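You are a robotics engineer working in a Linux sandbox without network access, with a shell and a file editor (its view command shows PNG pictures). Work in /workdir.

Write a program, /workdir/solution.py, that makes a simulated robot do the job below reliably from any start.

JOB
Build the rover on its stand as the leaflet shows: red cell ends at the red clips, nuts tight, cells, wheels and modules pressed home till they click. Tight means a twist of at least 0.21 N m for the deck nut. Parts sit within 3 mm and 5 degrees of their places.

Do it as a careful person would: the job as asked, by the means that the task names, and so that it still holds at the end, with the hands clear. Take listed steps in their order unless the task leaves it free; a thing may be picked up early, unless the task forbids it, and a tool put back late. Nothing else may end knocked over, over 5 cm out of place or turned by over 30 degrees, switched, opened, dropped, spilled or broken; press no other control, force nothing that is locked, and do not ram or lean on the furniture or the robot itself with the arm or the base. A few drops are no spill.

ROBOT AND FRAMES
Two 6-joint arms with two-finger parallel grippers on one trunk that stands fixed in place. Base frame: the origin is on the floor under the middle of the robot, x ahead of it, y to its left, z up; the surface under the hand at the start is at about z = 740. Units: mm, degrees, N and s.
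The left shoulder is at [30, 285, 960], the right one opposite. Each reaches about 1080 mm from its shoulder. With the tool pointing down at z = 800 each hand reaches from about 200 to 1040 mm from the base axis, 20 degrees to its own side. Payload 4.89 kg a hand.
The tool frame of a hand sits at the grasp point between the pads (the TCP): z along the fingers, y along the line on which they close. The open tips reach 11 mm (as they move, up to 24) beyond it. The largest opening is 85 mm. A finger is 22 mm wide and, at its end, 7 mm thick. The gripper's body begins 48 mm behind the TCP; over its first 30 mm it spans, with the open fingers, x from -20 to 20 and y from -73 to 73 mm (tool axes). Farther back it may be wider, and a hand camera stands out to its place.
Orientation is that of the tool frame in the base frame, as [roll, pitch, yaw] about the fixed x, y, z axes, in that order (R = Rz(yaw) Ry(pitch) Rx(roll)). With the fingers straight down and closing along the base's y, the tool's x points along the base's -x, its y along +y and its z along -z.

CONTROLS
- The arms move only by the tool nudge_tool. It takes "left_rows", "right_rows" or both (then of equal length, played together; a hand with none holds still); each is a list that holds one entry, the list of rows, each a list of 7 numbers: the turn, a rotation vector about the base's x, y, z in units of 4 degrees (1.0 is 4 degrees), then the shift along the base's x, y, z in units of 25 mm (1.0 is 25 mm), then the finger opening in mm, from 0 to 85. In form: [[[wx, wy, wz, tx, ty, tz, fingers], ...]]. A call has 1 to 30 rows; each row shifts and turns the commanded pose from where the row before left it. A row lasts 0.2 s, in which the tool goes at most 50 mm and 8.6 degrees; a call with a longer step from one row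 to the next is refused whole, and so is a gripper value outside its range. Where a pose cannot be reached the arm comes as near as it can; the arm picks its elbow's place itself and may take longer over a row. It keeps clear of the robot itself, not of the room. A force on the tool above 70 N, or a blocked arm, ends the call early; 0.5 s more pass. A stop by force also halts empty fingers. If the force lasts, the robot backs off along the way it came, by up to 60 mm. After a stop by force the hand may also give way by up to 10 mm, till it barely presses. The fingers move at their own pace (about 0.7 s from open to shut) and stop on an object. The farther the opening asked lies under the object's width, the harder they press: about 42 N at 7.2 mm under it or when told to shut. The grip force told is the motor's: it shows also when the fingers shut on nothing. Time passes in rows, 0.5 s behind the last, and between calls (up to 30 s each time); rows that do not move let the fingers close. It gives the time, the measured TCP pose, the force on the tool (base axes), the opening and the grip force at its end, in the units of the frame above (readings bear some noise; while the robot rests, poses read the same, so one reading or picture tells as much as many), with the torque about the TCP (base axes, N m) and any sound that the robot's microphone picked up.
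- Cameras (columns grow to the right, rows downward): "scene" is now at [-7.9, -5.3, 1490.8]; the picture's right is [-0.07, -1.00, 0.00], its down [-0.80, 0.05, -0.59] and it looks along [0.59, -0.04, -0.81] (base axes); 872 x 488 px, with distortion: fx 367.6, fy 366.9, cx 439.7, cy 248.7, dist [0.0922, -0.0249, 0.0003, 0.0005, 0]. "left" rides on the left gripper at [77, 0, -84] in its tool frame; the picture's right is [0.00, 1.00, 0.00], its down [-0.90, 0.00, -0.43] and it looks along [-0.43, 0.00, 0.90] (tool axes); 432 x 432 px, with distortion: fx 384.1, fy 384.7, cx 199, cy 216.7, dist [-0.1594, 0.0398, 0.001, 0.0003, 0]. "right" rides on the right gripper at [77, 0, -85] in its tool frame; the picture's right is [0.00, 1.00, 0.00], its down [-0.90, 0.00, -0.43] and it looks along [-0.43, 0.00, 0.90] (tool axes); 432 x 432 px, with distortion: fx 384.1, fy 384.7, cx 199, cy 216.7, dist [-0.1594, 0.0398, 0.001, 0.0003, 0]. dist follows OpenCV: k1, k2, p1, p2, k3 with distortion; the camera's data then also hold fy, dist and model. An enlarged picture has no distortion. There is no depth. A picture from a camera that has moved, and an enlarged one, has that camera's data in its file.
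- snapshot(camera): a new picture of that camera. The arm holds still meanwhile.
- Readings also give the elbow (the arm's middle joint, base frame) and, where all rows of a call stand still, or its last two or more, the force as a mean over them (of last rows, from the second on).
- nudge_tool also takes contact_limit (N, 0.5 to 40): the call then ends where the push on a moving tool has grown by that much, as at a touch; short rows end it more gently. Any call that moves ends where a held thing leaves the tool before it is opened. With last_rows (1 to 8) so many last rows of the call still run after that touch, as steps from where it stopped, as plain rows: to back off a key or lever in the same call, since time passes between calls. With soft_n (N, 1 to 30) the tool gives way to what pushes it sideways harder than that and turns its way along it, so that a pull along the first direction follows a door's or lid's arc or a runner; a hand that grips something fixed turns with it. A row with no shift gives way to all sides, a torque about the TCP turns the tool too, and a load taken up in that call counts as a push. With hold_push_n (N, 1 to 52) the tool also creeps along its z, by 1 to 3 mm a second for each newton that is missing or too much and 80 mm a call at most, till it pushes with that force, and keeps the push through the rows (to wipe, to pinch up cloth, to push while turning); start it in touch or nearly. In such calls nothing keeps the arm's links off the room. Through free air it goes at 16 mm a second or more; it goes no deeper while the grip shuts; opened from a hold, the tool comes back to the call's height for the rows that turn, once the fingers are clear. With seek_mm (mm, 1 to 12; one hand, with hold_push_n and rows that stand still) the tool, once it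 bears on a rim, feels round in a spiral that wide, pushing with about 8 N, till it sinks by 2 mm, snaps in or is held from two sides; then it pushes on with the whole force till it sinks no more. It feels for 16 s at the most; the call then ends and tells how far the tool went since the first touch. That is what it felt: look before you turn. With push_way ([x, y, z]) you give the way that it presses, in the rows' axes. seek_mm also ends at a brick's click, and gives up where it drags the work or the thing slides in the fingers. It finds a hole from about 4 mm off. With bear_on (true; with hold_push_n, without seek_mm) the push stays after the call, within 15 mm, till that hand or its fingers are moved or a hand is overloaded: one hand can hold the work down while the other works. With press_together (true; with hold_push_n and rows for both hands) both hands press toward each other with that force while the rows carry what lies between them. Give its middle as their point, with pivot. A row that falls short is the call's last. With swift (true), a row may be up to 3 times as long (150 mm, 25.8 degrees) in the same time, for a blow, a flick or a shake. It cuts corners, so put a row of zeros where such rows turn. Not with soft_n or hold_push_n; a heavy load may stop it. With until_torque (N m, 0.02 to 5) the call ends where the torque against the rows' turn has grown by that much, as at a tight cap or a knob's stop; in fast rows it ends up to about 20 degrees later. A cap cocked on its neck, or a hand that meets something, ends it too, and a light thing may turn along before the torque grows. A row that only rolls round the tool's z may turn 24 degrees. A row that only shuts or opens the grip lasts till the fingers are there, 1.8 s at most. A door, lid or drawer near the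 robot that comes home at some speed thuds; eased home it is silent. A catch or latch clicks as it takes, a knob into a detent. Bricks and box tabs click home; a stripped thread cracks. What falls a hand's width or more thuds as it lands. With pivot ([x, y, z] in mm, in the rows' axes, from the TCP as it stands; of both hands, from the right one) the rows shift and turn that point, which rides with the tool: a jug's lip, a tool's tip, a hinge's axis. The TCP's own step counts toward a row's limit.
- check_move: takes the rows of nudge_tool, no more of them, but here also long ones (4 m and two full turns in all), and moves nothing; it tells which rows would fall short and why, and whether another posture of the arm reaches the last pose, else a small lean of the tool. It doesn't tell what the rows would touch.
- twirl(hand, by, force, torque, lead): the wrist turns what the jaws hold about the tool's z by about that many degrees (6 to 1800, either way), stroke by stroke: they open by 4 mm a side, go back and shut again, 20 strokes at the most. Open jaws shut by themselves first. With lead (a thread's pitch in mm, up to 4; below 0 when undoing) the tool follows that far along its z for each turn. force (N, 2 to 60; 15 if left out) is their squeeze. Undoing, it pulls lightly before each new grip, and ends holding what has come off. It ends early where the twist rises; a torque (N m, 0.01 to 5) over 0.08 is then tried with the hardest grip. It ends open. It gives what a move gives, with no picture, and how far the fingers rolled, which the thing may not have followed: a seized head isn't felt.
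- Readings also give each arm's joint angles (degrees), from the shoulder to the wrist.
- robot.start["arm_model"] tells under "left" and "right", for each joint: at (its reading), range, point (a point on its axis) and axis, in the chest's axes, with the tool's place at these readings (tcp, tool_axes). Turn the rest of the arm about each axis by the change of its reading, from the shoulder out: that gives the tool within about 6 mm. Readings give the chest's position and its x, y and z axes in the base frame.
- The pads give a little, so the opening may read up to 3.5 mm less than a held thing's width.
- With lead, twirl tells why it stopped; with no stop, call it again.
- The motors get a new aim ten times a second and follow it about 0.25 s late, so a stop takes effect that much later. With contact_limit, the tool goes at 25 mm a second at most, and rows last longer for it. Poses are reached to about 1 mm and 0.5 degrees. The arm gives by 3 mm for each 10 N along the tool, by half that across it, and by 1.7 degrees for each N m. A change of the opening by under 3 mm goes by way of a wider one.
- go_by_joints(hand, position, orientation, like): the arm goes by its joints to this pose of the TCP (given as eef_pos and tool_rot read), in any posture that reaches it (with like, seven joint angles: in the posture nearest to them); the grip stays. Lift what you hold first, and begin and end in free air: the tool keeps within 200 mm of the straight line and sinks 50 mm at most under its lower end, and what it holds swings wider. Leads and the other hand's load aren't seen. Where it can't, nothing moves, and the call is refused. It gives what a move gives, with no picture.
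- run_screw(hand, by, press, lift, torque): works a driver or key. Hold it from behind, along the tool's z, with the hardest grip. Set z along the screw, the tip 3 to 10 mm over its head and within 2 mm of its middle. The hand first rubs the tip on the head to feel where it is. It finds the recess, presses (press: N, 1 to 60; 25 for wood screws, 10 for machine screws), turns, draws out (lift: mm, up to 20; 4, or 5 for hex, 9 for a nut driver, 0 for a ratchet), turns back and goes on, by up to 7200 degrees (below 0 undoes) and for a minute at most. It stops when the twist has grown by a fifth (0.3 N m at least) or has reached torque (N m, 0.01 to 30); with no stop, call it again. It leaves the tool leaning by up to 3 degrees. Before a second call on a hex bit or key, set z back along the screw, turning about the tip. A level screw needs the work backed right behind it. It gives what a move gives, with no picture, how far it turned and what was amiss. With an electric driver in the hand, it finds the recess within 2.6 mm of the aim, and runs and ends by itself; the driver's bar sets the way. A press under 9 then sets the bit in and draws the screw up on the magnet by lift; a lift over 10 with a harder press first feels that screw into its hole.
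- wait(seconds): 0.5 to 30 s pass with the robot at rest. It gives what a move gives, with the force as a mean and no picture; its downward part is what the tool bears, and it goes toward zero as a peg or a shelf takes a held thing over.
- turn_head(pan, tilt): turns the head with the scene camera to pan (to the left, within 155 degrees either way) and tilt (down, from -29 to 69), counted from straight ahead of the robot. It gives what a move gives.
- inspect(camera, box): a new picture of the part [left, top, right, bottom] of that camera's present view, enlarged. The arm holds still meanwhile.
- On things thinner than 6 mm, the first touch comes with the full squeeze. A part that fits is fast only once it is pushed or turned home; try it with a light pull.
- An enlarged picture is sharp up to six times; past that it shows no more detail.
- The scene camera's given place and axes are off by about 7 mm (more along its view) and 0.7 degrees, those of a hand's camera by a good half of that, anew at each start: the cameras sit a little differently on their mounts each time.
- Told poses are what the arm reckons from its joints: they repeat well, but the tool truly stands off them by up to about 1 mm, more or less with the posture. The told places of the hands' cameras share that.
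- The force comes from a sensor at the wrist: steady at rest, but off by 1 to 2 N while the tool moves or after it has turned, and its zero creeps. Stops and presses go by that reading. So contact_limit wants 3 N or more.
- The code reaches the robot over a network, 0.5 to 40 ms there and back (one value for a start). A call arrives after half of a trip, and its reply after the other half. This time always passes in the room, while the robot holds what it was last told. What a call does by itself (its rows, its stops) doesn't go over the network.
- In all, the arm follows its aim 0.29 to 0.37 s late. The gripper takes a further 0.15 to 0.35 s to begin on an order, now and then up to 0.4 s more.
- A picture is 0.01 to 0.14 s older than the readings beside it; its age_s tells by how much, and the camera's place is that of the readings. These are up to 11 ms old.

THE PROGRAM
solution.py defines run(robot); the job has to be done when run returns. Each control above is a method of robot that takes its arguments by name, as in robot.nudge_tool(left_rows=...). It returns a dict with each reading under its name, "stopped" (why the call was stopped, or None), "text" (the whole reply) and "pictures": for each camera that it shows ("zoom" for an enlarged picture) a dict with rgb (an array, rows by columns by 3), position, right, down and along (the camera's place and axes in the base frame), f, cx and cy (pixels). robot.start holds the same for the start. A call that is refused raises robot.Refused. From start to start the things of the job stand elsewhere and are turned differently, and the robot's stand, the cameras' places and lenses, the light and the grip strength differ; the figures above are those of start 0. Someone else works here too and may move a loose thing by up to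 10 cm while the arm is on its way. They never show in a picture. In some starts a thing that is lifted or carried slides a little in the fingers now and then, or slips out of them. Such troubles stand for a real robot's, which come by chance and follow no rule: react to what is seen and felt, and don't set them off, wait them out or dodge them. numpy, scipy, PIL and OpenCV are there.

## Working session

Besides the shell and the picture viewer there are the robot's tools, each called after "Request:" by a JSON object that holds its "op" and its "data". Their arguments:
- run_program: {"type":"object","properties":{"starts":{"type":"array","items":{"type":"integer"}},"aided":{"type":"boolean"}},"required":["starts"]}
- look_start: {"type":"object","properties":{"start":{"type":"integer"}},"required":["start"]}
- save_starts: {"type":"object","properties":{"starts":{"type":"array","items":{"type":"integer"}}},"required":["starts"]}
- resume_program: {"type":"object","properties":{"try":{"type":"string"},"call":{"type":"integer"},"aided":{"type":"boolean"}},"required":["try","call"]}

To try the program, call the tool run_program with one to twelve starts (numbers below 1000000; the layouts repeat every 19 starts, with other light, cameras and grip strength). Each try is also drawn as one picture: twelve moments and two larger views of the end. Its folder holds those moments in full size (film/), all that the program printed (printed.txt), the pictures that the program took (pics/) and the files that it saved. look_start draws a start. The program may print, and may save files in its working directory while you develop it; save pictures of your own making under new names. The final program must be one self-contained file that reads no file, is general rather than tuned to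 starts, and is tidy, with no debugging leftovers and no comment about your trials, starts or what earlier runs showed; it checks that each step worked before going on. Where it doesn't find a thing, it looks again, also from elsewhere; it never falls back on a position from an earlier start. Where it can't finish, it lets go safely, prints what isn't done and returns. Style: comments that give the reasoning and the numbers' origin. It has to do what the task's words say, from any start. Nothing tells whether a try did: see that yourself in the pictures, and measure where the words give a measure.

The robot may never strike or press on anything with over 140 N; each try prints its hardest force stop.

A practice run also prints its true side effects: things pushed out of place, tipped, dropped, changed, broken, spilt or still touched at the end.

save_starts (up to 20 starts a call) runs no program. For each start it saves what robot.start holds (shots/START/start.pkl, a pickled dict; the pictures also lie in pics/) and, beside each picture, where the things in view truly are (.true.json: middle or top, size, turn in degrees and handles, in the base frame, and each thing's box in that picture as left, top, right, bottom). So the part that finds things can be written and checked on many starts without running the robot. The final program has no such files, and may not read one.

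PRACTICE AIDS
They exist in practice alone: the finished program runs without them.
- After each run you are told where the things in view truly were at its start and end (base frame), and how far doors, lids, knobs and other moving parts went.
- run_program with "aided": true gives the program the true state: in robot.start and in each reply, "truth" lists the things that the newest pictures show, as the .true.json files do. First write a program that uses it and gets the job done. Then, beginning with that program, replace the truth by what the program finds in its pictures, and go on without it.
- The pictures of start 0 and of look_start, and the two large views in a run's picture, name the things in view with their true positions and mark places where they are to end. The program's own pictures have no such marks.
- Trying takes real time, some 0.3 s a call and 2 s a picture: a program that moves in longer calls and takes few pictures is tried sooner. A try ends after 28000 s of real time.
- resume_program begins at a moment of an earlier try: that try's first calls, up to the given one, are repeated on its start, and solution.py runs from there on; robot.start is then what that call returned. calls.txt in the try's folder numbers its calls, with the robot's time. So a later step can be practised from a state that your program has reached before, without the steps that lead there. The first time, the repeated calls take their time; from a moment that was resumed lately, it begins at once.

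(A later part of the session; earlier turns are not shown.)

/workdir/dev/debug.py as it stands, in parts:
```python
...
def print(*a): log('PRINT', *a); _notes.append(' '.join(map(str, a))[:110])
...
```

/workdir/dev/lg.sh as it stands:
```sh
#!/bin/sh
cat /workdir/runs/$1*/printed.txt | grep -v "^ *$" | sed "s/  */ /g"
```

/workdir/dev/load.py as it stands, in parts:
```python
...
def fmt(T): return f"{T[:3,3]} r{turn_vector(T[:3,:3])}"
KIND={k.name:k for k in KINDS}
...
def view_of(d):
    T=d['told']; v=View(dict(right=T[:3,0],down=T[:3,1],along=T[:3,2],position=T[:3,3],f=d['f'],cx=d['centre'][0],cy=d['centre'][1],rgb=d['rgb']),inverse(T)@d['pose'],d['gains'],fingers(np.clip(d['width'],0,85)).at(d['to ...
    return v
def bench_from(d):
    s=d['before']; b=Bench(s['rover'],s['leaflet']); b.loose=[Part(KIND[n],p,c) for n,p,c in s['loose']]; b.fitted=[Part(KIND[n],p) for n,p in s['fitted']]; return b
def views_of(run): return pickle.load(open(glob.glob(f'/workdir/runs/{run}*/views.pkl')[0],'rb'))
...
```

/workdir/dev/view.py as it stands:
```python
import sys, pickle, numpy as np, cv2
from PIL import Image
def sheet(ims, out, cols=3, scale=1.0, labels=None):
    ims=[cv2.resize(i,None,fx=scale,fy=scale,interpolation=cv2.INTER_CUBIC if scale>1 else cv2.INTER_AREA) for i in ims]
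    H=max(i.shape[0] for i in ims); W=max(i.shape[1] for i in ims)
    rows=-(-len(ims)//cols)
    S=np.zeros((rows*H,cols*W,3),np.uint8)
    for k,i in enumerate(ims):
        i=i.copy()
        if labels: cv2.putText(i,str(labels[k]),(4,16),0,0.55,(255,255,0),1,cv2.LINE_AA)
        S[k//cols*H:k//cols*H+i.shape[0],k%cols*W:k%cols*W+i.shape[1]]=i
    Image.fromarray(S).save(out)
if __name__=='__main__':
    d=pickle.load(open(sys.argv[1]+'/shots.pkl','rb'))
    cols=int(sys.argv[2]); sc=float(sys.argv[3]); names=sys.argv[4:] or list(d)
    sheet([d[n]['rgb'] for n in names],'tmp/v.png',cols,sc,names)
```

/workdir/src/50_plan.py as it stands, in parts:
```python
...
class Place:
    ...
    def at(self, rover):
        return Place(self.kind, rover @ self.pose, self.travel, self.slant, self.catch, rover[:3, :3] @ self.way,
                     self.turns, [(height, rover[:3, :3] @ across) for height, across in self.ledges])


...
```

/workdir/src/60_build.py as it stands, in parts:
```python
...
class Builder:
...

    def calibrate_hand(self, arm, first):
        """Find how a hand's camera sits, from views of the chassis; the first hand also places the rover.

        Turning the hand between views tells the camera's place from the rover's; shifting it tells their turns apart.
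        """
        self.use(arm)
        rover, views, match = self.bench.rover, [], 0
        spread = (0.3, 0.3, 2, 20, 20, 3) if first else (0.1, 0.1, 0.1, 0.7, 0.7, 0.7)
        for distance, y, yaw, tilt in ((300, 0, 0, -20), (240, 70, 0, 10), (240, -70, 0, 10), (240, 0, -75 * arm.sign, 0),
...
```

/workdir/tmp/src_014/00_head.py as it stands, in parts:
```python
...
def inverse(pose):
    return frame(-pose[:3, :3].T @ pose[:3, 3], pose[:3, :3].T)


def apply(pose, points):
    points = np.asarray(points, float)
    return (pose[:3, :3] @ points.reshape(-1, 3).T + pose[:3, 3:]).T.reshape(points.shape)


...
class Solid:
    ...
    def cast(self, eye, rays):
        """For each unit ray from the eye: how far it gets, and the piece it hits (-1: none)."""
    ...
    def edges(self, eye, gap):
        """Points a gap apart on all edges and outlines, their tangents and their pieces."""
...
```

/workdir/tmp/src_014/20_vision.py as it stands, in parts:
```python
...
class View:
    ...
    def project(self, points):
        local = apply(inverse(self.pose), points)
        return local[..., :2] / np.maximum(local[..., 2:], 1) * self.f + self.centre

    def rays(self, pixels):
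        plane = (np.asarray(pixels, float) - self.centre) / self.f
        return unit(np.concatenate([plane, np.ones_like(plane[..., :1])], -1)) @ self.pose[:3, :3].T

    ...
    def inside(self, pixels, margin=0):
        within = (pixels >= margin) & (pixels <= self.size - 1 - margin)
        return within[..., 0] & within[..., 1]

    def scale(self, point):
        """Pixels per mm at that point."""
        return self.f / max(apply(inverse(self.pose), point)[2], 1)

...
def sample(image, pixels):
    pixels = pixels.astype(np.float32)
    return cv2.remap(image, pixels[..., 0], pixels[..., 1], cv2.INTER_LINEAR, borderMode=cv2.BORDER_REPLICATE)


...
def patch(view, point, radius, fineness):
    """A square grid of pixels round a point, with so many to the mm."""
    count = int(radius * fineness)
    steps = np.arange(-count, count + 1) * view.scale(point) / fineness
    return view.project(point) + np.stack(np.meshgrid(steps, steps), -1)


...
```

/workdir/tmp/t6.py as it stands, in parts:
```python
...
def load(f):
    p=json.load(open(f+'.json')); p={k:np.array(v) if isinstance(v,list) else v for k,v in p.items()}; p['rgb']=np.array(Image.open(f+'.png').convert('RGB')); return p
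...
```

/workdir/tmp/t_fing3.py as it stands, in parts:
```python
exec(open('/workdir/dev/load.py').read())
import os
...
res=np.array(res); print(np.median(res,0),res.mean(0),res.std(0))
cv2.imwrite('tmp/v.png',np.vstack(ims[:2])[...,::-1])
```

Request:
{"op": "run_program", "data": {"starts": [74,45,39,37], "aided": true}}

```text
start 74: the program ran to its end; ended at 969 s after 586 calls; force stops 0; side effects: none; picture: runs/015_start74/film.png
truly, at the start (base frame, mm): gear motor middle [400.0, 212.0, 760.0], turned 90.0 degrees; gear motor middle [400.0, -113.0, 760.0], turned 90.0 degrees; gear motor middle [455.0, 212.0, 760.0], turned 90.0 degrees; gear motor middle [455.0, -113.0, 760.0], turned 90.0 degrees; deck spacer middle [679.0, -46.0, 760.0], turned 154.0 degrees; deck spacer middle [316.0, 428.0, 747.0], turned -93.0 degrees; top deck middle [635.0, -220.0, 765.0], turned 0.0 degrees; rover wheel middle [420.0, 325.0, 758.0], turned -90.0 degrees; rover wheel middle [420.0, -225.0, 758.0], turned -90.0 degrees; rover wheel middle [420.0, 415.0, 758.0], turned -90.0 degrees; rover wheel middle [420.0, -315.0, 758.0], turned -90.0 degrees; battery cell middle [616.0, 139.0, 759.0], turned 30.0 degrees; deck nut middle [566.0, -35.0, 757.0], turned -49.0 degrees; battery cell middle [604.0, 263.0, 759.0], turned 127.0 degrees; deck nut middle [491.0, -172.0, 757.0], turned -26.0 degrees; controller board middle [497.0, 294.0, 760.0], turned 102.0 degrees
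truly, at the end (base frame, mm): gear motor middle [496.0, 190.0, 760.0], turned -1.0 degrees; gear motor middle [375.0, -31.0, 760.0], turned 1.0 degrees; gear motor middle [597.0, 92.0, 799.0], turned -161.0 degrees; gear motor middle [434.0, -110.0, 760.0], turned 180.0 degrees; deck spacer middle [601.0, 50.0, 791.0], turned 161.0 degrees; deck spacer middle [468.0, 50.0, 791.0], turned -157.0 degrees; top deck middle [635.0, -220.0, 765.0], turned 0.0 degrees; rover wheel middle [420.0, 325.0, 758.0], turned -90.0 degrees; rover wheel middle [420.0, -225.0, 758.0], turned -90.0 degrees; rover wheel middle [420.0, 415.0, 758.0], turned -90.0 degrees; rover wheel middle [420.0, -315.0, 758.0], turned -90.0 degrees; battery cell middle [557.0, 50.0, 791.0], turned -90.0 degrees; deck nut middle [566.0, -35.0, 757.0], turned -49.0 degrees; battery cell middle [513.0, 50.0, 790.0], turned -90.0 degrees; deck nut middle [491.0, -172.0, 757.0], turned -26.0 degrees; controller board middle [497.0, 294.0, 760.0], turned 102.0 degrees
                                                                                                                                                                                                                                                                                                                                                                                                                                                                                                                                                                                                                                                                                                                                                                                                                                                                                                                                                                                                                                                                                                                                                                                                                                                                                                                                                                                                      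                                                                                                                                                                                                                                                                                                                                                                                                                                                                                                                                                                                                                                                                                                                                                                      
spacer: the spacer is not where it was
spacer: the spacer is not where it was
motor: the left arm was stopped: stopped in row 3 (left hand): the held thing left the tool; the commanded pos
motor: the motor does not sit right
motor: the motor does not go home
motor: the motor is not where it was
Giving up: no motor could be fitted.  Not done: motor, motor, motor, motor, deck, nut, nut, wheel, wheel, whee

start 45: the program ran to its end; ended at 1665 s after 799 calls; force stops 0; side effects: none; picture: runs/015_start45/film.png
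truly, at the start (base frame, mm): gear motor middle [500.0, 213.0, 760.0], turned 89.0 degrees; gear motor middle [500.0, -113.0, 760.0], turned 91.0 degrees; gear motor middle [555.0, 213.0, 760.0], turned 89.0 degrees; gear motor middle [555.0, -113.0, 760.0], turned 91.0 degrees; deck spacer middle [459.0, 156.0, 760.0], turned -25.0 degrees; deck spacer middle [518.0, 143.0, 760.0], turned 116.0 degrees; top deck middle [735.0, -220.0, 765.0], turned 0.0 degrees; rover wheel middle [520.0, 325.0, 758.0], turned -90.0 degrees; rover wheel middle [418.0, -199.0, 754.0], turned 12.0 degrees; rover wheel middle [520.0, 415.0, 758.0], turned -90.0 degrees; rover wheel middle [520.0, -315.0, 758.0], turned -90.0 degrees; battery cell middle [766.0, 185.0, 759.0], turned 77.0 degrees; deck nut middle [629.0, -69.0, 757.0], turned 84.0 degrees; battery cell middle [694.0, 295.0, 759.0], turned -173.0 degrees; deck nut middle [604.0, -182.0, 757.0], turned -118.0 degrees; controller board middle [700.0, 134.0, 760.0], turned 145.0 degrees
truly, at the end (base frame, mm): gear motor middle [569.0, 93.0, 791.0], turned -90.0 degrees; gear motor middle [569.0, 8.0, 791.0], turned -89.0 degrees; gear motor middle [701.0, 93.0, 791.0], turned -89.0 degrees; gear motor middle [701.0, 8.0, 791.0], turned -90.0 degrees; deck spacer middle [701.0, 51.0, 791.0], turned 114.0 degrees; top deck middle [636.0, 51.0, 808.0], turned -90.0 degrees; rover wheel middle [701.0, 115.0, 791.0], turned 1.0 degrees; rover wheel middle [701.0, -15.0, 791.0], turned 180.0 degrees; rover wheel middle [569.0, 115.0, 791.0], turned 180.0 degrees; rover wheel middle [570.0, -14.0, 791.0], turned 0.0 degrees; battery cell middle [657.0, 50.0, 790.0], turned -89.0 degrees; deck nut middle [701.0, 50.0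, 814.0], turned 49.0 degrees; battery cell middle [613.0, 50.0, 791.0], turned -90.0 degrees; deck nut middle [569.0, 50.0, 814.0], turned -142.0 degrees; controller board middle [636.0, 51.0, 817.0], turned -90.0 degrees; sonar sensor middle [541.0, 51.0, 824.0], turned -90.0 degrees
                                                                                                                                                                                                                                                                                                                                                                                                                                                                                                                                                                                                                                                                                                                                                                                                                                                                                                                                                                                                                                                                                                                                                                                                                                                                                                                                                                                                                                                                                                                                                                                                                                                                                                                                                                                                                                                                                                                                                                                                                                                                                                                                                                                                 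                                                                                                                                                                                                                                                                                                                                            
motor: the motor does not go home
The rover is built.

start 39: the program ran to its end; ended at 2792 s after 1692 calls; force stops 0; side effects: none; picture: runs/015_start39/film.png
truly, at the start (base frame, mm): gear motor middle [550.0, 113.0, 760.0], turned 89.0 degrees; gear motor middle [550.0, -213.0, 760.0], turned 91.0 degrees; gear motor middle [605.0, 113.0, 760.0], turned 89.0 degrees; gear motor middle [605.0, -213.0, 760.0], turned 91.0 degrees; deck spacer middle [470.0, -103.0, 750.0], turned -52.0 degrees; deck spacer middle [781.0, 221.0, 760.0], turned 11.0 degrees; top deck middle [785.0, -320.0, 765.0], turned 0.0 degrees; rover wheel middle [615.0, 184.0, 758.0], turned 1.0 degrees; rover wheel middle [570.0, -325.0, 758.0], turned -90.0 degrees; rover wheel middle [570.0, 315.0, 758.0], turned -90.0 degrees; rover wheel middle [570.0, -415.0, 758.0], turned -90.0 degrees; battery cell middle [789.0, 130.0, 759.0], turned -90.0 degrees; deck nut middle [660.0, -205.0, 757.0], turned -76.0 degrees; battery cell middle [734.0, 130.0, 759.0], turned -90.0 degrees; deck nut middle [718.0, -256.0, 757.0], turned 134.0 degrees; controller board middle [771.0, 41.0, 760.0], turned -157.0 degrees
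truly, at the end (base frame, mm): gear motor middle [620.0, -8.0, 791.0], turned -91.0 degrees; gear motor middle [620.0, -93.0, 791.0], turned -90.0 degrees; gear motor middle [752.0, -9.0, 791.0], turned -90.0 degrees; gear motor middle [752.0, -93.0, 791.0], turned -90.0 degrees; deck spacer middle [752.0, -51.0, 791.0], turned 14.0 degrees; top deck middle [686.0, -51.0, 808.0], turned -91.0 degrees; rover wheel middle [753.0, 13.0, 791.0], turned 180.0 degrees; rover wheel middle [752.0, -116.0, 791.0], turned 0.0 degrees; rover wheel middle [621.0, 15.0, 791.0], turned 179.0 degrees; rover wheel middle [620.0, -115.0, 791.0], turned 0.0 degrees; battery cell middle [664.0, -51.0, 791.0], turned -90.0 degrees; deck nut middle [752.0, -51.0, 814.0], turned -97.0 degrees; battery cell middle [708.0, -51.0, 790.0], turned -90.0 degrees; deck nut middle [620.0, -50.0, 814.0], turned 111.0 degrees; controller board middle [686.0, -51.0, 817.0], turned -91.0 degrees; sonar sensor middle [592.0, -50.0, 824.0], turned -90.0 degrees
                                                                                                                                                                                                                                                                                                                                                                                                                                                                                                                                                                                                                                                                                                                                                                                                                                                                                                                                                                                                                                                                                                                                                                                                                                                                                                                                                                                                         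                                                                                                                                                                                                                                                                                                                                                                                                                                                                                                                                                                                                                                                                                                                                                                                                                                                                                                                     
motor: the motor does not go home
motor: the motor does not go home
motor: the motor does not go home
motor: the motor is not where it was
motor: the motor does not go home
motor: the motor does not go home
motor: the motor does not go home
The rover is built.

start 37: the program ran to its end; ended at 923 s after 563 calls; force stops 0; side effects: none; picture: runs/015_start37/film.png
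truly, at the start (base frame, mm): gear motor middle [500.0, 113.0, 760.0], turned 89.0 degrees; gear motor middle [500.0, -213.0, 760.0], turned 91.0 degrees; gear motor middle [555.0, 113.0, 760.0], turned 89.0 degrees; gear motor middle [555.0, -213.0, 760.0], turned 91.0 degrees; deck spacer middle [412.0, 210.0, 750.0], turned -127.0 degrees; deck spacer middle [589.0, 97.0, 760.0], turned -87.0 degrees; top deck middle [735.0, -320.0, 765.0], turned 0.0 degrees; rover wheel middle [520.0, 225.0, 758.0], turned -90.0 degrees; rover wheel middle [520.0, -325.0, 758.0], turned -90.0 degrees; rover wheel middle [520.0, 315.0, 758.0], turned -90.0 degrees; rover wheel middle [567.0, -518.0, 748.0], turned 0.0 degrees; battery cell middle [710.0, 26.0, 759.0], turned 178.0 degrees; deck nut middle [662.0, -177.0, 757.0], turned -29.0 degrees; battery cell middle [684.0, 130.0, 759.0], turned -90.0 degrees; deck nut middle [605.0, -251.0, 757.0], turned 114.0 degrees; controller board middle [749.0, 208.0, 760.0], turned -81.0 degrees
truly, at the end (base frame, mm): gear motor middle [570.0, -8.0, 791.0], turned 88.0 degrees; gear motor middle [569.0, -93.0, 795.0], turned -90.0 degrees; gear motor middle [702.0, -8.0, 791.0], turned 88.0 degrees; gear motor middle [701.0, -93.0, 791.0], turned 91.0 degrees; deck spacer middle [570.0, -50.0, 791.0], turned -127.0 degrees; deck spacer middle [702.0, -51.0, 791.0], turned -86.0 degrees; top deck middle [735.0, -320.0, 765.0], turned 0.0 degrees; rover wheel middle [520.0, 225.0, 758.0], turned -90.0 degrees; rover wheel middle [520.0, -325.0, 758.0], turned -90.0 degrees; rover wheel middle [520.0, 315.0, 758.0], turned -90.0 degrees; rover wheel middle [567.0, -518.0, 748.0], turned 0.0 degrees; battery cell middle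 [614.0, -50.0, 791.0], turned -90.0 degrees; deck nut middle [662.0, -177.0, 757.0], turned -29.0 degrees; battery cell middle [657.0, -50.0, 791.0], turned -90.0 degrees; deck nut middle [605.0, -251.0, 757.0], turned 114.0 degrees; controller board middle [749.0, 208.0, 760.0], turned -81.0 degrees
                                                                                                                                                                                                                                                                                                                                                                                                                                                                                                                                                                                                                                                                                                                                                                                                                                                                                                                                                                                                                                                                                                                                                                                                                                                                                                                                                                                                                                                                                                                                                                                                                                                                                                                                                                                                                                                                                                                                                                                                                                                                                                                                                                              
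motor: there is no way to grasp the motor
motor: there is no way to grasp the motor
motor: there is no way to grasp the motor
motor: there is no way to grasp the motor
motor: there is no way to grasp the motor
motor: there is no way to grasp the motor
motor: there is no way to grasp the motor
Giving up: no motor could be fitted.  Not done: motor, deck, nut, nut, wheel, wheel, wheel, wheel, controller,
```

```bash
cd /workdir; f() { sed 's/\[[0-9]* [0-9]*s c[0-9]*\] //; s/nudge //; s/stopped in row [0-9]* ([a-z]* hand)://; s/the tool felt.*//; s/TOUCH ::/T/' | cut -c1-170; }; dev/lg.sh 015_start45 | awk '/==== cell/{p=1} /==== deck/{p=0} p' | grep -vE "plan|measure" | f | head -110
```

```text
==== cell
v20 sight cell w 17.7 score 0.59 load moved [ 0.54 -1.06 0.13] turned [-0. 0.8 0.2] rover [-0.09 -0.11 0.33]
trim 4 calls, aim [ 0.05 -0.05 18. ] left [ 0.02 0.03 -0.1 0.17 0.52 -0.34]
cont=4 off [-0.02 -0.47 12.03] F [0. 0.4 0.9] w 17.7 T 
trim 4 calls, aim [ 0.04 0.51 13.84] left [ 0.03 0.03 0. 0.02 -0.26 0. ]
cont=4 off [0.28 0.83 7.73] F [ 0.3 -0.3 -0.2] w 17.7 T 
hold=9 off [-0.02 0.63 3.93] F [-2. 1.2 8.1] w 17.7 None :: 
hold=9 seek=4 off [-0.32 1.63 3.43] F [ 0.5 -1.5 0.4] w 17.7  it sank and bears again, or is held from two sides :: the left tool went since the first touch: [-0.4, 1.0, 
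hold=14 off [-0.32 1.43 1.93] F [-3. 0.5 12. ] w 17.7 None :: heard: snap
insert cell True off [-0.32 1.63 1.93]
==== cell
v22 sight cell w 17.7 score 0.51 load moved [-0.63 -0.15 0.07] turned [ 0. 0.2 -0. ] rover [ 0.05 1.23 -0.04]
trim 4 calls, aim [ 0.05 -0.05 18. ] left [-0.03 -0. 0.23 0.03 -0.51 0.1 ]
cont=4 off [ 0.16 -1.08 6.7 ] F [ 0.6 -0.8 0. ] w 17.7 T 
hold=9 off [ 0.36 -1.08 1.2 ] F [-0.5 -2.5 5.7] w 17.7 None :: heard: snap
insert cell True off [ 0.36 -1.08 1.2 ]
==== line sensor
v24 sight line sensor w 14.7 score 0.56 load moved [-0.32 -0.64 -0. ] turned [-0.1 -0.1 0. ] rover [-0.15 -0.67 -0.09]
trim 4 calls, aim [ 0.04 -0.03 12. ] left [-0.16 -0.03 -0.07 0.43 -0.13 0.29]
cont=4 off [-0.39 0.09 -0.38] F [-1. 0.2 2.9] w 14.7 None :: heard: snap
hold=9 off [ 0.01 0.19 -0.48] F [-1.7 -0.7 9.5] w 14.7 None :: 
insert line sensor True off [ 0.01 0.09 -0.38]
==== motor
cont=4 F [0.3 0.1 1.2] w 43.9 T 
v28 sight motor w 20.0 score 0.57 load moved [ 0.15 -0.23 0.26] turned [-0. 1.3 0. ] rover [-0.07 1.1 0.07]
trim 4 calls, aim [ 0.04 -0.04 13. ] left [ 0.33 -0.21 0.16 -0.04 0.07 -0.18]
cont=4 off [0.27 0. 5.79] F [ 0.2 -0.4 1.1] w 20.0 T 
trim 4 calls, aim [0.02 0.53 7.59] left [ 0.13 0.09 0.06 0.13 -0.45 -0. ]
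cont=4 off [-0.23 0.6 5.79] F [0.3 0.2 0.4] w 20.0 T 
trim 4 calls, aim [ 0.02 -0.57 7.58] left [-0.17 -0.01 0.16 0.32 -0.15 -0.11]
cont=4 off [ 0.17 -1.2 1.29] F [0. 0.6 1.1] w 20.0 T 
insert motor True off [ 0.17 -1.2 1.29]
cont=4 F [0. 0.1 0.3] w 0.0 T 
touch rise 0.09
==== motor
cont=4 F [ 0.3 -0.5 0.8] w 46.0 T 
v32 sight motor w 20.0 score 0.52 load moved [-0.58 -1.01 0.06] turned [-0.1 -0.2 -0.2] rover [-0.33 -0.7 -0.08]
trim 4 calls, aim [ 0.04 -0.04 13. ] left [-0.05 -0.04 -0.08 -0.07 -0.52 -0.13]
cont=4 off [-0.28 -0.21 10.63] F [ 0.4 -0.2 0.9] w 20.0 T 
trim 4 calls, aim [ 0.59 -0.04 12.43] left [ 0.35 -0.04 -0.08 -0.07 -0.67 -0.5 ]
cont=4 off [ 1.02 -0.11 10.73] F [0.1 0.6 1. ] w 20.0 T 
trim 4 calls, aim [-0.51 -0.03 12.53] left [-0.15 -0.24 0.02 -0.37 0.44 0.3 ]
cont=4 off [ 0.02 -0.61 10.93] F [-0.3 -0.1 0.3] w 20.0 T 
trim 4 calls, aim [ 1.14 -0.04 12.73] left [-0.05 0.26 0.02 -0.47 0.09 0.5 ]
cont=4 off [ 1.52 0.19 10.83] F [ 0. -0.2 0.5] w 20.0 T 
trim 4 calls, aim [-1.06 -0.03 12.64] left [ 0.25 -0.04 0.02 0.93 0.47 0.11]
cont=4 off [-0.58 -0.41 10.93] F [0.7 0.2 0.5] w 20.0 T 
trim 4 calls, aim [ 1.74 -0.05 12.72] left [ 0.25 -0.04 0.02 0.84 -0.23 0. ]
cont=4 off [ 1.52 0.19 10.73] F [0.1 0.3 0.6] w 20.0 T 
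trim 4 calls, aim [-1.66 -0.02 12.54] left [ 0.25 -0.04 0.02 0.42 -0.32 -0.19]
cont=4 off [-1.68 0.39 10.73] F [ 0.6 -0.2 0.7] w 20.0 T 
insert motor False off [-1.68 0.39 10.73]
v33 sight motor w 20.0 score 0.52 load moved [ 0.46 -0.02 0.01] turned [-0.1 0.1 0.1] rover [-0. 0.05 -0.03]
trim 4 calls, aim [ 0.04 -0.04 13. ] left [ 0.16 0.06 -0.36 -0.22 0.57 0.19]
cont=4 off [ 0.6 -0.26 10.71] F [-0.2 0.3 0.7] w 20.0 T 
trim 4 calls, aim [ 0.59 -0.04 12.51] left [-0.14 -0.04 -0.26 0.08 -0.08 0.1 ]
cont=4 off [ 0.6 -0.46 10.61] F [0. 0.1 0.9] w 20.0 T 
trim 4 calls, aim [-0.51 -0.03 12.41] left [ 0.16 0.06 -0.06 -0.43 -0.18 -0.4 ]
cont=4 off [-0.4 -0.36 10.61] F [0.6 0.2 1.1] w 20.0 T 
trim 4 calls, aim [ 1.14 -0.04 12.4 ] left [ 0.16 -0.04 -0.06 0.28 -1.03 0.3 ]
cont=4 off [ 0.2 0.04 10.61] F [0.1 0.4 0.3] w 20.0 T 
trim 4 calls, aim [-1.06 -0.03 12.41] left [-0.34 0.06 0.44 0.07 0.26 -0.2 ]
cont=4 off [-0.7 -0.26 10.61] F [ 0.1 -0.2 0.8] w 20.0 T 
trim 4 calls, aim [ 1.74 -0.05 12.4 ] left [-0.24 -0.04 -0.06 0.89 0.66 0.29]
cont=4 off [ 1.8 -0.16 10.71] F [-0.1 0.7 0.8] w 20.0 T 
trim 4 calls, aim [-1.66 -0.02 12.52] left [ 0.26 -0.04 -0.16 -0.13 -0.03 0.01]
cont=4 off [-1.5 -0.26 10.81] F [ 0. -0.3 1.4] w 20.0 T 
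insert motor False off [-1.5 -0.26 10.81]
v34 sight motor w 20.0 score 0.54 load moved [-0.57 -0.13 0.02] turned [-0.1 -0. 0. ] rover [ 0.06 -0.06 -0.29]
trim 4 calls, aim [ 0.04 -0.04 13. ] left [ 0.18 0.32 -0.06 -0.41 -0.11 0. ]
cont=4 off [ 0.02 -0.65 10.8 ] F [0.1 0.5 1. ] w 20.0 T 
trim 4 calls, aim [ 0.59 -0.04 12.6 ] left [ 0.38 -0.38 -0.06 -0.5 0.54 -0.11]
cont=4 off [ 1.32 -0.45 10.5 ] F [0.1 0.3 1. ] w 20.0 T 
trim 4 calls, aim [-0.51 -0.03 12.3 ] left [ 0.18 -0.18 -0.06 0.08 0.04 0.41]
cont=4 off [-0.28 -0.15 10.6 ] F [0.3 0. 0.5] w 20.0 T 
trim 4 calls, aim [ 1.14 -0.04 12.39] left [-0.32 0.32 0.44 0.9 0.48 0.5 ]
cont=4 off [ 1.12 0.15 10.8 ] F [-0.1 0.2 0.3] w 20.0 T 
trim 4 calls, aim [-1.06 -0.03 12.6 ] left [ 0.18 -0.18 0.34 -0.62 0.29 0.5 ]
cont=4 off [-0.68 -0.35 10.7 ] F [ 0.3 -0.2 0.6] w 20.0 T 
trim 4 calls, aim [ 1.74 -0.05 12.49] left [-0.02 0.02 -0.06 -0. -0.21 0.2 ]
cont=4 off [ 1.42 -0.25 10.7 ] F [ 0.4 -0.1 0.1] w 20.0 T 
trim 4 calls, aim [-1.66 -0.03 12.51] left [-0.02 0.02 0.44 0.08 0.28 -0.59]
cont=4 off [-1.18 -0.45 10.5 ] F [0.3 0.1 1.4] w 20.0 T 
insert motor False off [-1.18 -0.45 10.5 ]
PRINT motor: the motor does not go home
cont=4 F [0.2 0. 0.3] w 20.0 T 
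v37 sight motor w 20.0 score 0.53 load moved [0.72 0.22 0.28] turned [0.1 1.4 0. ] rover [0.28 0.71 0.13]
trim 4 calls, aim [ 0.04 -0.04 13. ] left [-0.29 0.12 -0.01 0.17 -0.15 0.01]
cont=4 off [ 0.09 0.2 10.18] F [-0.1 0.1 0.6] w 20.0 T 
trim 4 calls, aim [ 0.58 -0.03 11.98] left [ 0.01 -0.08 -0.01 -0.14 -0.2 -0.2 ]
cont=4 off [ 0.89 -0.2 10.08] F [ 0.4 -0.1 0.6] w 20.0 T 
trim 4 calls, aim [-0.52 -0.03 11.89] left [ 0.01 -0.08 -0.01 -0.14 -0.5 -0.29]
cont=4 off [-0.01 -0. 5.58] F [-0.4 0.2 0.5] w 20.0 T 
trim 4 calls, aim [-0.53 0.53 7.39] left [ 0.02 -0.18 0.09 0.03 -0.51 -0.2 ]
cont=4 off [-0.61 0.4 5.48] F [-0.2 -0.1 0.7] w 20.0 T 
trim 4 calls, aim [-0.53 -0.57 7.28] left [ 0.11 0.32 -0.01 0.03 0.38 -0.1 ]
cont=4 off [-0.91 -0.6 5.48] F [-0.2 -0.8 0.4] w 20.0 T 
trim 4 calls, aim [-0.53 1.08 7.29] left [ 0.11 0.32 -0.01 0.49 0.18 0.39]
cont=4 off [-0.71 1.3 5.48] F [-0.1 0.3 0.4] w 20.0 T 
trim 4 calls, aim [-0.53 -1.12 7.27] left [ 0.11 0.32 -0.01 -0.58 0.58 1.21]
cont=4 off [-0.41 -0.6 5.58] F [-0.2 0. 0.2] w 20.0 T 
trim 4 calls, aim [-0.53 1.68 7.39] left [-0.19 0.02 -0.01 -0.12 -0.11 -0.19]
cont=4 off [-0.41 1.8 5.68] F [-0.3 0. 0.7] w 20.0 T 
trim 4 calls, aim [-0.53 -1.72 7.47] left [ 0.31 0.02 -0.01 0.3 0.18 0.68]
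cont=4 off [-0.81 -1.9 0.98] F [-0.2 0.1 0.7] w 20.0 T 
insert motor True off [-0.81 -1.9 0.98]
cont=4 F [ 0.2 -0.4 0.2] w 0.0 T 
touch rise -0.1
==== motor
v39 sight motor w 20.0 score 0.54 load moved [ 0.51 -0.03 0.21] turned [ 0. 1. -0.1] rover [ 0.46 -1.66 -0.55]
```

```bash
cd /workdir && cat > tmp/t_mot.py <<'EOF'
exec(open('/workdir/dev/load.py').read())
ims=[]
for a in sys.argv[1:]:
    run,i=a.split(':'); d=views_of(run)[int(i)]; v=view_of(d); b=bench_from(d); k,pose=d['fits'][0]; S=KIND[k].solid.at(pose)
    built=b.built().at(d['rover']); c=apply(pose,(0,4,-8))
    px=patch(v,c,42,5); im=sample(v.raw,px).copy(); im=np.uint8(255*(im/255.)**.7); kk=(px[0,1,0]-px[0,0,0])
    for solid,oth in ((S,built),(built,S)):
        P,_,_=solid.edges(v.eye,2.0); p=v.project(P); vis=(solid+oth+v.hands).cast(v.eye,v.rays(p))[0]>np.linalg.norm(P-v.eye,axis=1)-.6
        for q in (p[vis]-px[0,0])/kk: cv2.circle(im,tuple(int(x) for x in q.round()),1,(255,0,0) if solid is S else (0,255,0),-1)
    cv2.putText(im,a,(4,14),0,.5,(255,255,0)); ims.append(im)
    print(a,'load in tool',fmt(inverse(d['tool'])@pose))
while len(ims)%3: ims.append(ims[0]*0)
cv2.imwrite('tmp/v.png',np.vstack([np.hstack(ims[i:i+3]) for i in range(0,len(ims),3)])[...,::-1])
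EOF
OMP_NUM_THREADS=1 python3 tmp/t_mot.py 015_start45:28 015_start45:32 015_start45:33 015_start45:34 015_start45:37 015_start45:39; dev/lg.sh 015_start45 | awk '/==== motor/{p=1} /==== deck/{p=0} p' | grep -E "plan" | cut -c1-150; head -c 1500 runs/015_start45/calls.txt
```

```text
015_start45:28 load in tool [ 1.73 -0.22 23.38] r[ 126.66 -126.62   -1.31]
015_start45:32 load in tool [-2.5  -0.97 23.37] r[127.37 126.93   0.11]
015_start45:33 load in tool [-2.03 -1.01 23.4 ] r[127.23 127.08  -0.1 ]
015_start45:34 load in tool [-2.6  -1.15 23.42] r[127.13 127.06  -0.14]
015_start45:37 load in tool [ 2.98  0.23 24.86] r[ 126.56 -126.47   -1.78]
015_start45:39 load in tool [ 2.43 -0.04 24.91] r[ 126.7  -126.82   -1.16]
[310 447s c156] plan motor 0.9s cost 8.7 left w20 o36 lean 1/0 yaw 89/90 mid [-8. -0. 24.] slide [0. 0. 0.]
[310 448s c156] plan controller 1.0s cost 9.1 left w44 o60 lean 14/15 yaw 54/0 mid [ 5. 0. 18.] slide [ 0. 12. 2.]
[324 459s c161] plan controller 0.4s cost 7.4 left w44 o60 lean 15/15 yaw 55/0 mid [ 5. 0. 18.] slide [ 0. 12. 2.]
[356 494s c178] plan motor 0.8s cost 8.0 left w20 o36 lean 1/0 yaw 89/90 mid [-8. -0. 24.] slide [0. 0. 0.]
[363 502s c182] plan motor 0.3s cost 8.0 left w20 o36 lean 0/0 yaw 90/90 mid [-8. 0. 24.] slide [0. 0. 0.]
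[411 565s c214] plan motor 0.8s cost 7.7 left w20 o36 lean 2/0 yaw -89/-90 mid [ 8. 0. 24.] slide [0. 0. 0.]
[411 565s c214] plan sonar 0.3s cost 4.0 left w46 o62 lean 0/0 yaw 55/0 mid [ 3. 0. 20.] slide [0. 0. 0.]
[416 571s c218] plan sonar 0.2s cost 4.0 left w46 o62 lean 0/0 yaw 55/0 mid [ 3. 0. 20.] slide [0. 0. 0.]
[445 601s c234] plan motor 0.9s cost 7.7 left w20 o36 lean 2/0 yaw -89/-90 mid [ 8. 0. 24.] slide [0. 0. 0.]
[452 607s c238] plan motor 0.3s cost 7.8 left w20 o36 lean 2/0 yaw -90/-90 mid [ 8. -0. 24.] slide [0. 0. 0.]
[639 845s c390] plan motor 0.7s cost 7.6 left w20 o36 lean 2/0 yaw 90/90 mid [-8. 0. 24.] slide [0. 0. 0.]
[646 851s c392] plan motor 0.3s cost 7.7 left w20 o36 lean 0/0 yaw 90/90 mid [-8. 0. 24.] slide [0. 0. 0.]
[731 963s c457] plan motor 1.1s cost 9.0 right w20 o36 lean 0/0 yaw -90/-90 mid [-8. 0. 24.] slide [0. 0. 0.]
[743 975s c462] plan motor 0.3s cost 8.3 right w20 o36 lean 0/0 yaw -90/-90 mid [-8. 0. 24.] slide [0. 0. 0.]
[775 1010s c482] plan motor 0.8s cost 8.0 right w20 o36 lean 1/0 yaw -90/-90 mid [-8. 0. 24.] slide [0. 0. 0.]
[775 1011s c482] plan beacon 0.3s cost 4.0 right w16 o32 lean 0/0 yaw 0/0 mid [ 0. -0. 17.] slide [0. 0. 0.]
[782 1018s c486] plan beacon 0.1s cost 4.1 right w16 o32 lean 0/0 yaw 0/0 mid [ 0. 0. 17.] slide [0. 0. 0.]
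[808 1048s c499] plan motor 0.7s cost 8.0 right w20 o36 lean 2/0 yaw -89/-90 mid [-8. 0. 24.] slide [0. 0. 0.]
[814 1056s c503] plan motor 0.4s cost 8.1 right w20 o36 lean 0/0 yaw -90/-90 mid [-9. -0. 24.] slide [0. 0. 0.]
1 1.9 s nudge_tool
2 4.6 s nudge_tool
3 4.6 s snapshot
4 4.8 s inspect
5 6.9 s inspect
6 6.9 s inspect
7 9.7 s nudge_tool
8 13.1 s nudge_tool
9 13.1 s inspect
10 18.3 s nudge_tool
11 18.3 s inspect
12 20.6 s nudge_tool
13 20.6 s inspect
14 24.4 s nudge_tool
15 24.4 s inspect
16 30.0 s nudge_tool
17 30.0 s inspect
18 34.6 s nudge_tool
19 36.6 s nudge_tool
20 40.0 s nudge_tool
21 41.3 s nudge_tool
22 43.3 s nudge_tool
23 48.4 s nudge_tool
24 53.1 s nudge_tool
25 53.1 s inspect
26 56.2 s nudge_tool
27 56.2 s inspect
28 58.5 s nudge_tool
29 58.5 s inspect
30 62.2 s nudge_tool
31 62.2 s inspect
32 67.8 s nudge_tool
33 67.8 s inspect
34 85.9 s nudge_tool
35 90.4 s nudge_tool
36 91.7 s nudge_tool
37 91.7 s inspect
38 96.1 s nudge_tool
39 97.2 s nudge_tool
40 98.3 s nudge_tool
41 99.3 s nudge_tool
42 102.8 s nudge_tool
43 104.5 s nudge_tool
44 106.2 s nudge_tool
45 108.5 s nudge_tool
46 108.5 s inspect
47 109.8 s nudge_tool
48 110.9 s nudge_tool
49 112.0 s nudge_tool
50 113.1 s nudge_tool
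51 116.0 s nudge_tool
52 125.0 s nudge_tool
53 126.1 s nudge_tool
54 127.4 s nudge_tool
55 129.3 s nudge_tool
56 129.3 s inspect
57 132.1 s nudge_tool
58 134.8 s nudge_tool
59 136.1 s nudge_tool
60 136.1 s inspect
61 139.1 s nudge_tool
62 140.1 s nudge_tool
63 143.6 s nudge_tool
64 145.3 s nudge_tool
65 146.9 s nudge_tool
66 149.0 s nudge_tool
67 149.0 s inspect
68 150.3 s nudge_tool
69 151.4 s nudge_tool
70 152.5 s nudge_tool
71 153.6 s nudge_tool
72 156.3 s nudge_tool
73 163.4 s nudge_tool
74 164.
```

View /workdir/tmp/v.png

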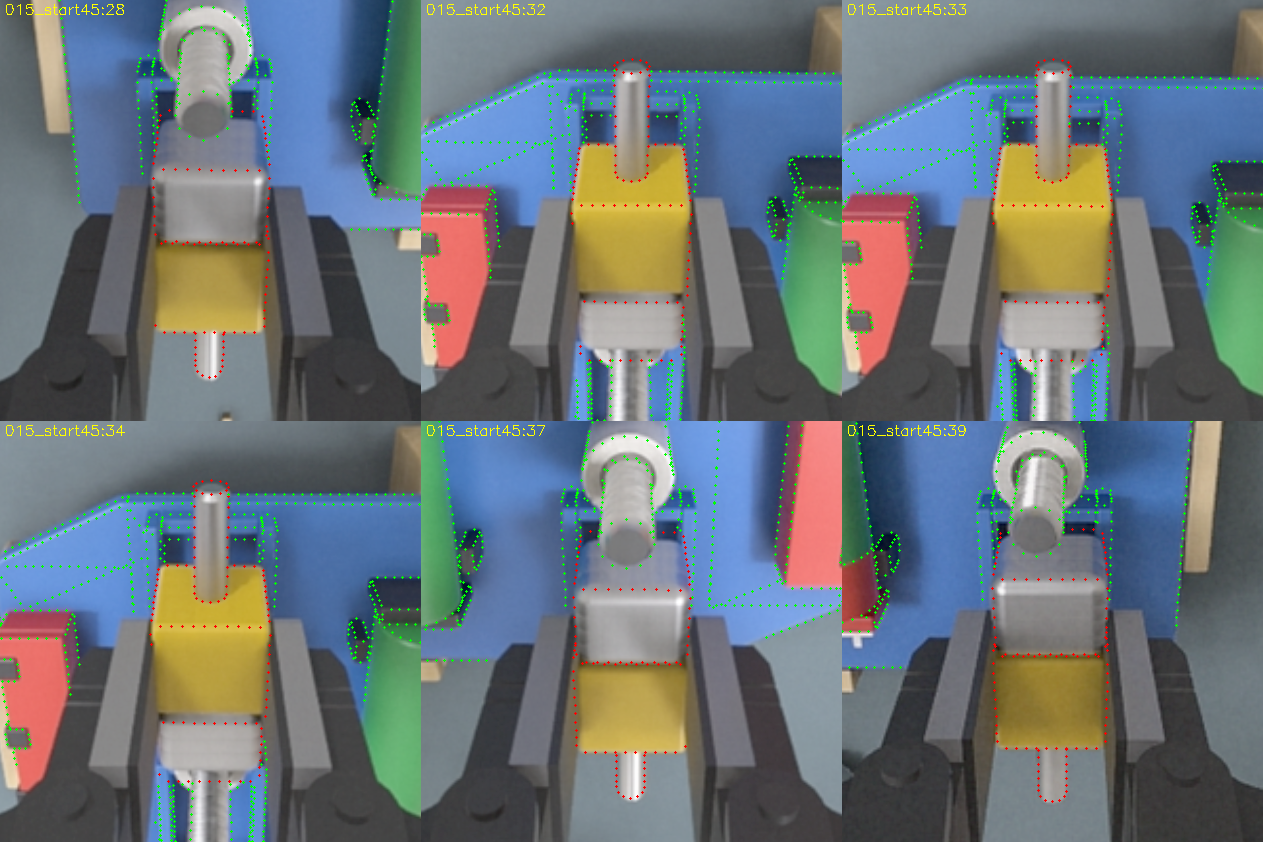

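```bash
cd /workdir && cat > tmp/t_pock.py <<'EOF'
exec(open('/workdir/dev/load.py').read())
c=[]
for run in ('015_start45','015_start39','015_start37','015_start74'):
  for i,d in enumerate(views_of(run)):
    if 'tool' not in d or not d['before'] or d['tag']=='calibrate_hand': continue
    R=d.get('rover',d['before']['rover']); v=view_of(d); b=bench_from(d)
    for x,s in itertools.product((66,-66),(1,-1)):
        p=apply(R,(x,s*31.3,4)); corners=apply(R,[(x+a*14,s*31.3+e*22,z) for a in (1,-1) for e in (1,-1) for z in (0,9)])
        px=v.project(corners)
        if not v.inside(px,2).all(): continue
        if (v.hands.cast(v.eye,v.rays(px))[1]>=0).any(): continue
        full=any(n=='motor' and np.linalg.norm(q[:2,3]-(x,s*31.3))<3 for n,q in d['before']['fitted'])
        if any(n=='deck' for n,q in d['before']['fitted']): continue
        side=abs((inverse(R)@v.pose)[0,3]-x)
        c.append((full,v.scale(p),side,run,i,x,s,sample(v.raw,patch(v,p,30,7))))
E=sorted([k for k in c if not k[0]],key=lambda k:-k[1]-k[2]/150)[:12:3]; F=sorted([k for k in c if k[0]],key=lambda k:-k[1])[:2]
for k in E+F: print(k[:7])
ims=[np.uint8(255*(k[7]/255.)**.8) for k in E+F]
while len(ims)<6: ims.append(ims[0]*0)
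cv2.imwrite('tmp/v.png',np.vstack([np.hstack(ims[i:i+3]) for i in (0,3)])[...,::-1])
EOF
OMP_NUM_THREADS=1 python3 tmp/t_pock.py
```

```text
(False, 2.872912975808285, 45.860231901577436, '015_start45', 29, -66, 1)
(False, 3.0933164279604113, 8.75404907641996, '015_start37', 22, 66, 1)
(False, 2.938815885883779, 0.6866806726840196, '015_start45', 28, 66, -1)
(False, 2.6262287539685913, 43.5693390241388, '015_start45', 22, -66, -1)
(True, 2.7837870202454873, 0.33430037114464994, '015_start39', 69, 66, 1)
(True, 2.7794262173863054, 1.2032909810207002, '015_start39', 68, 66, 1)
```

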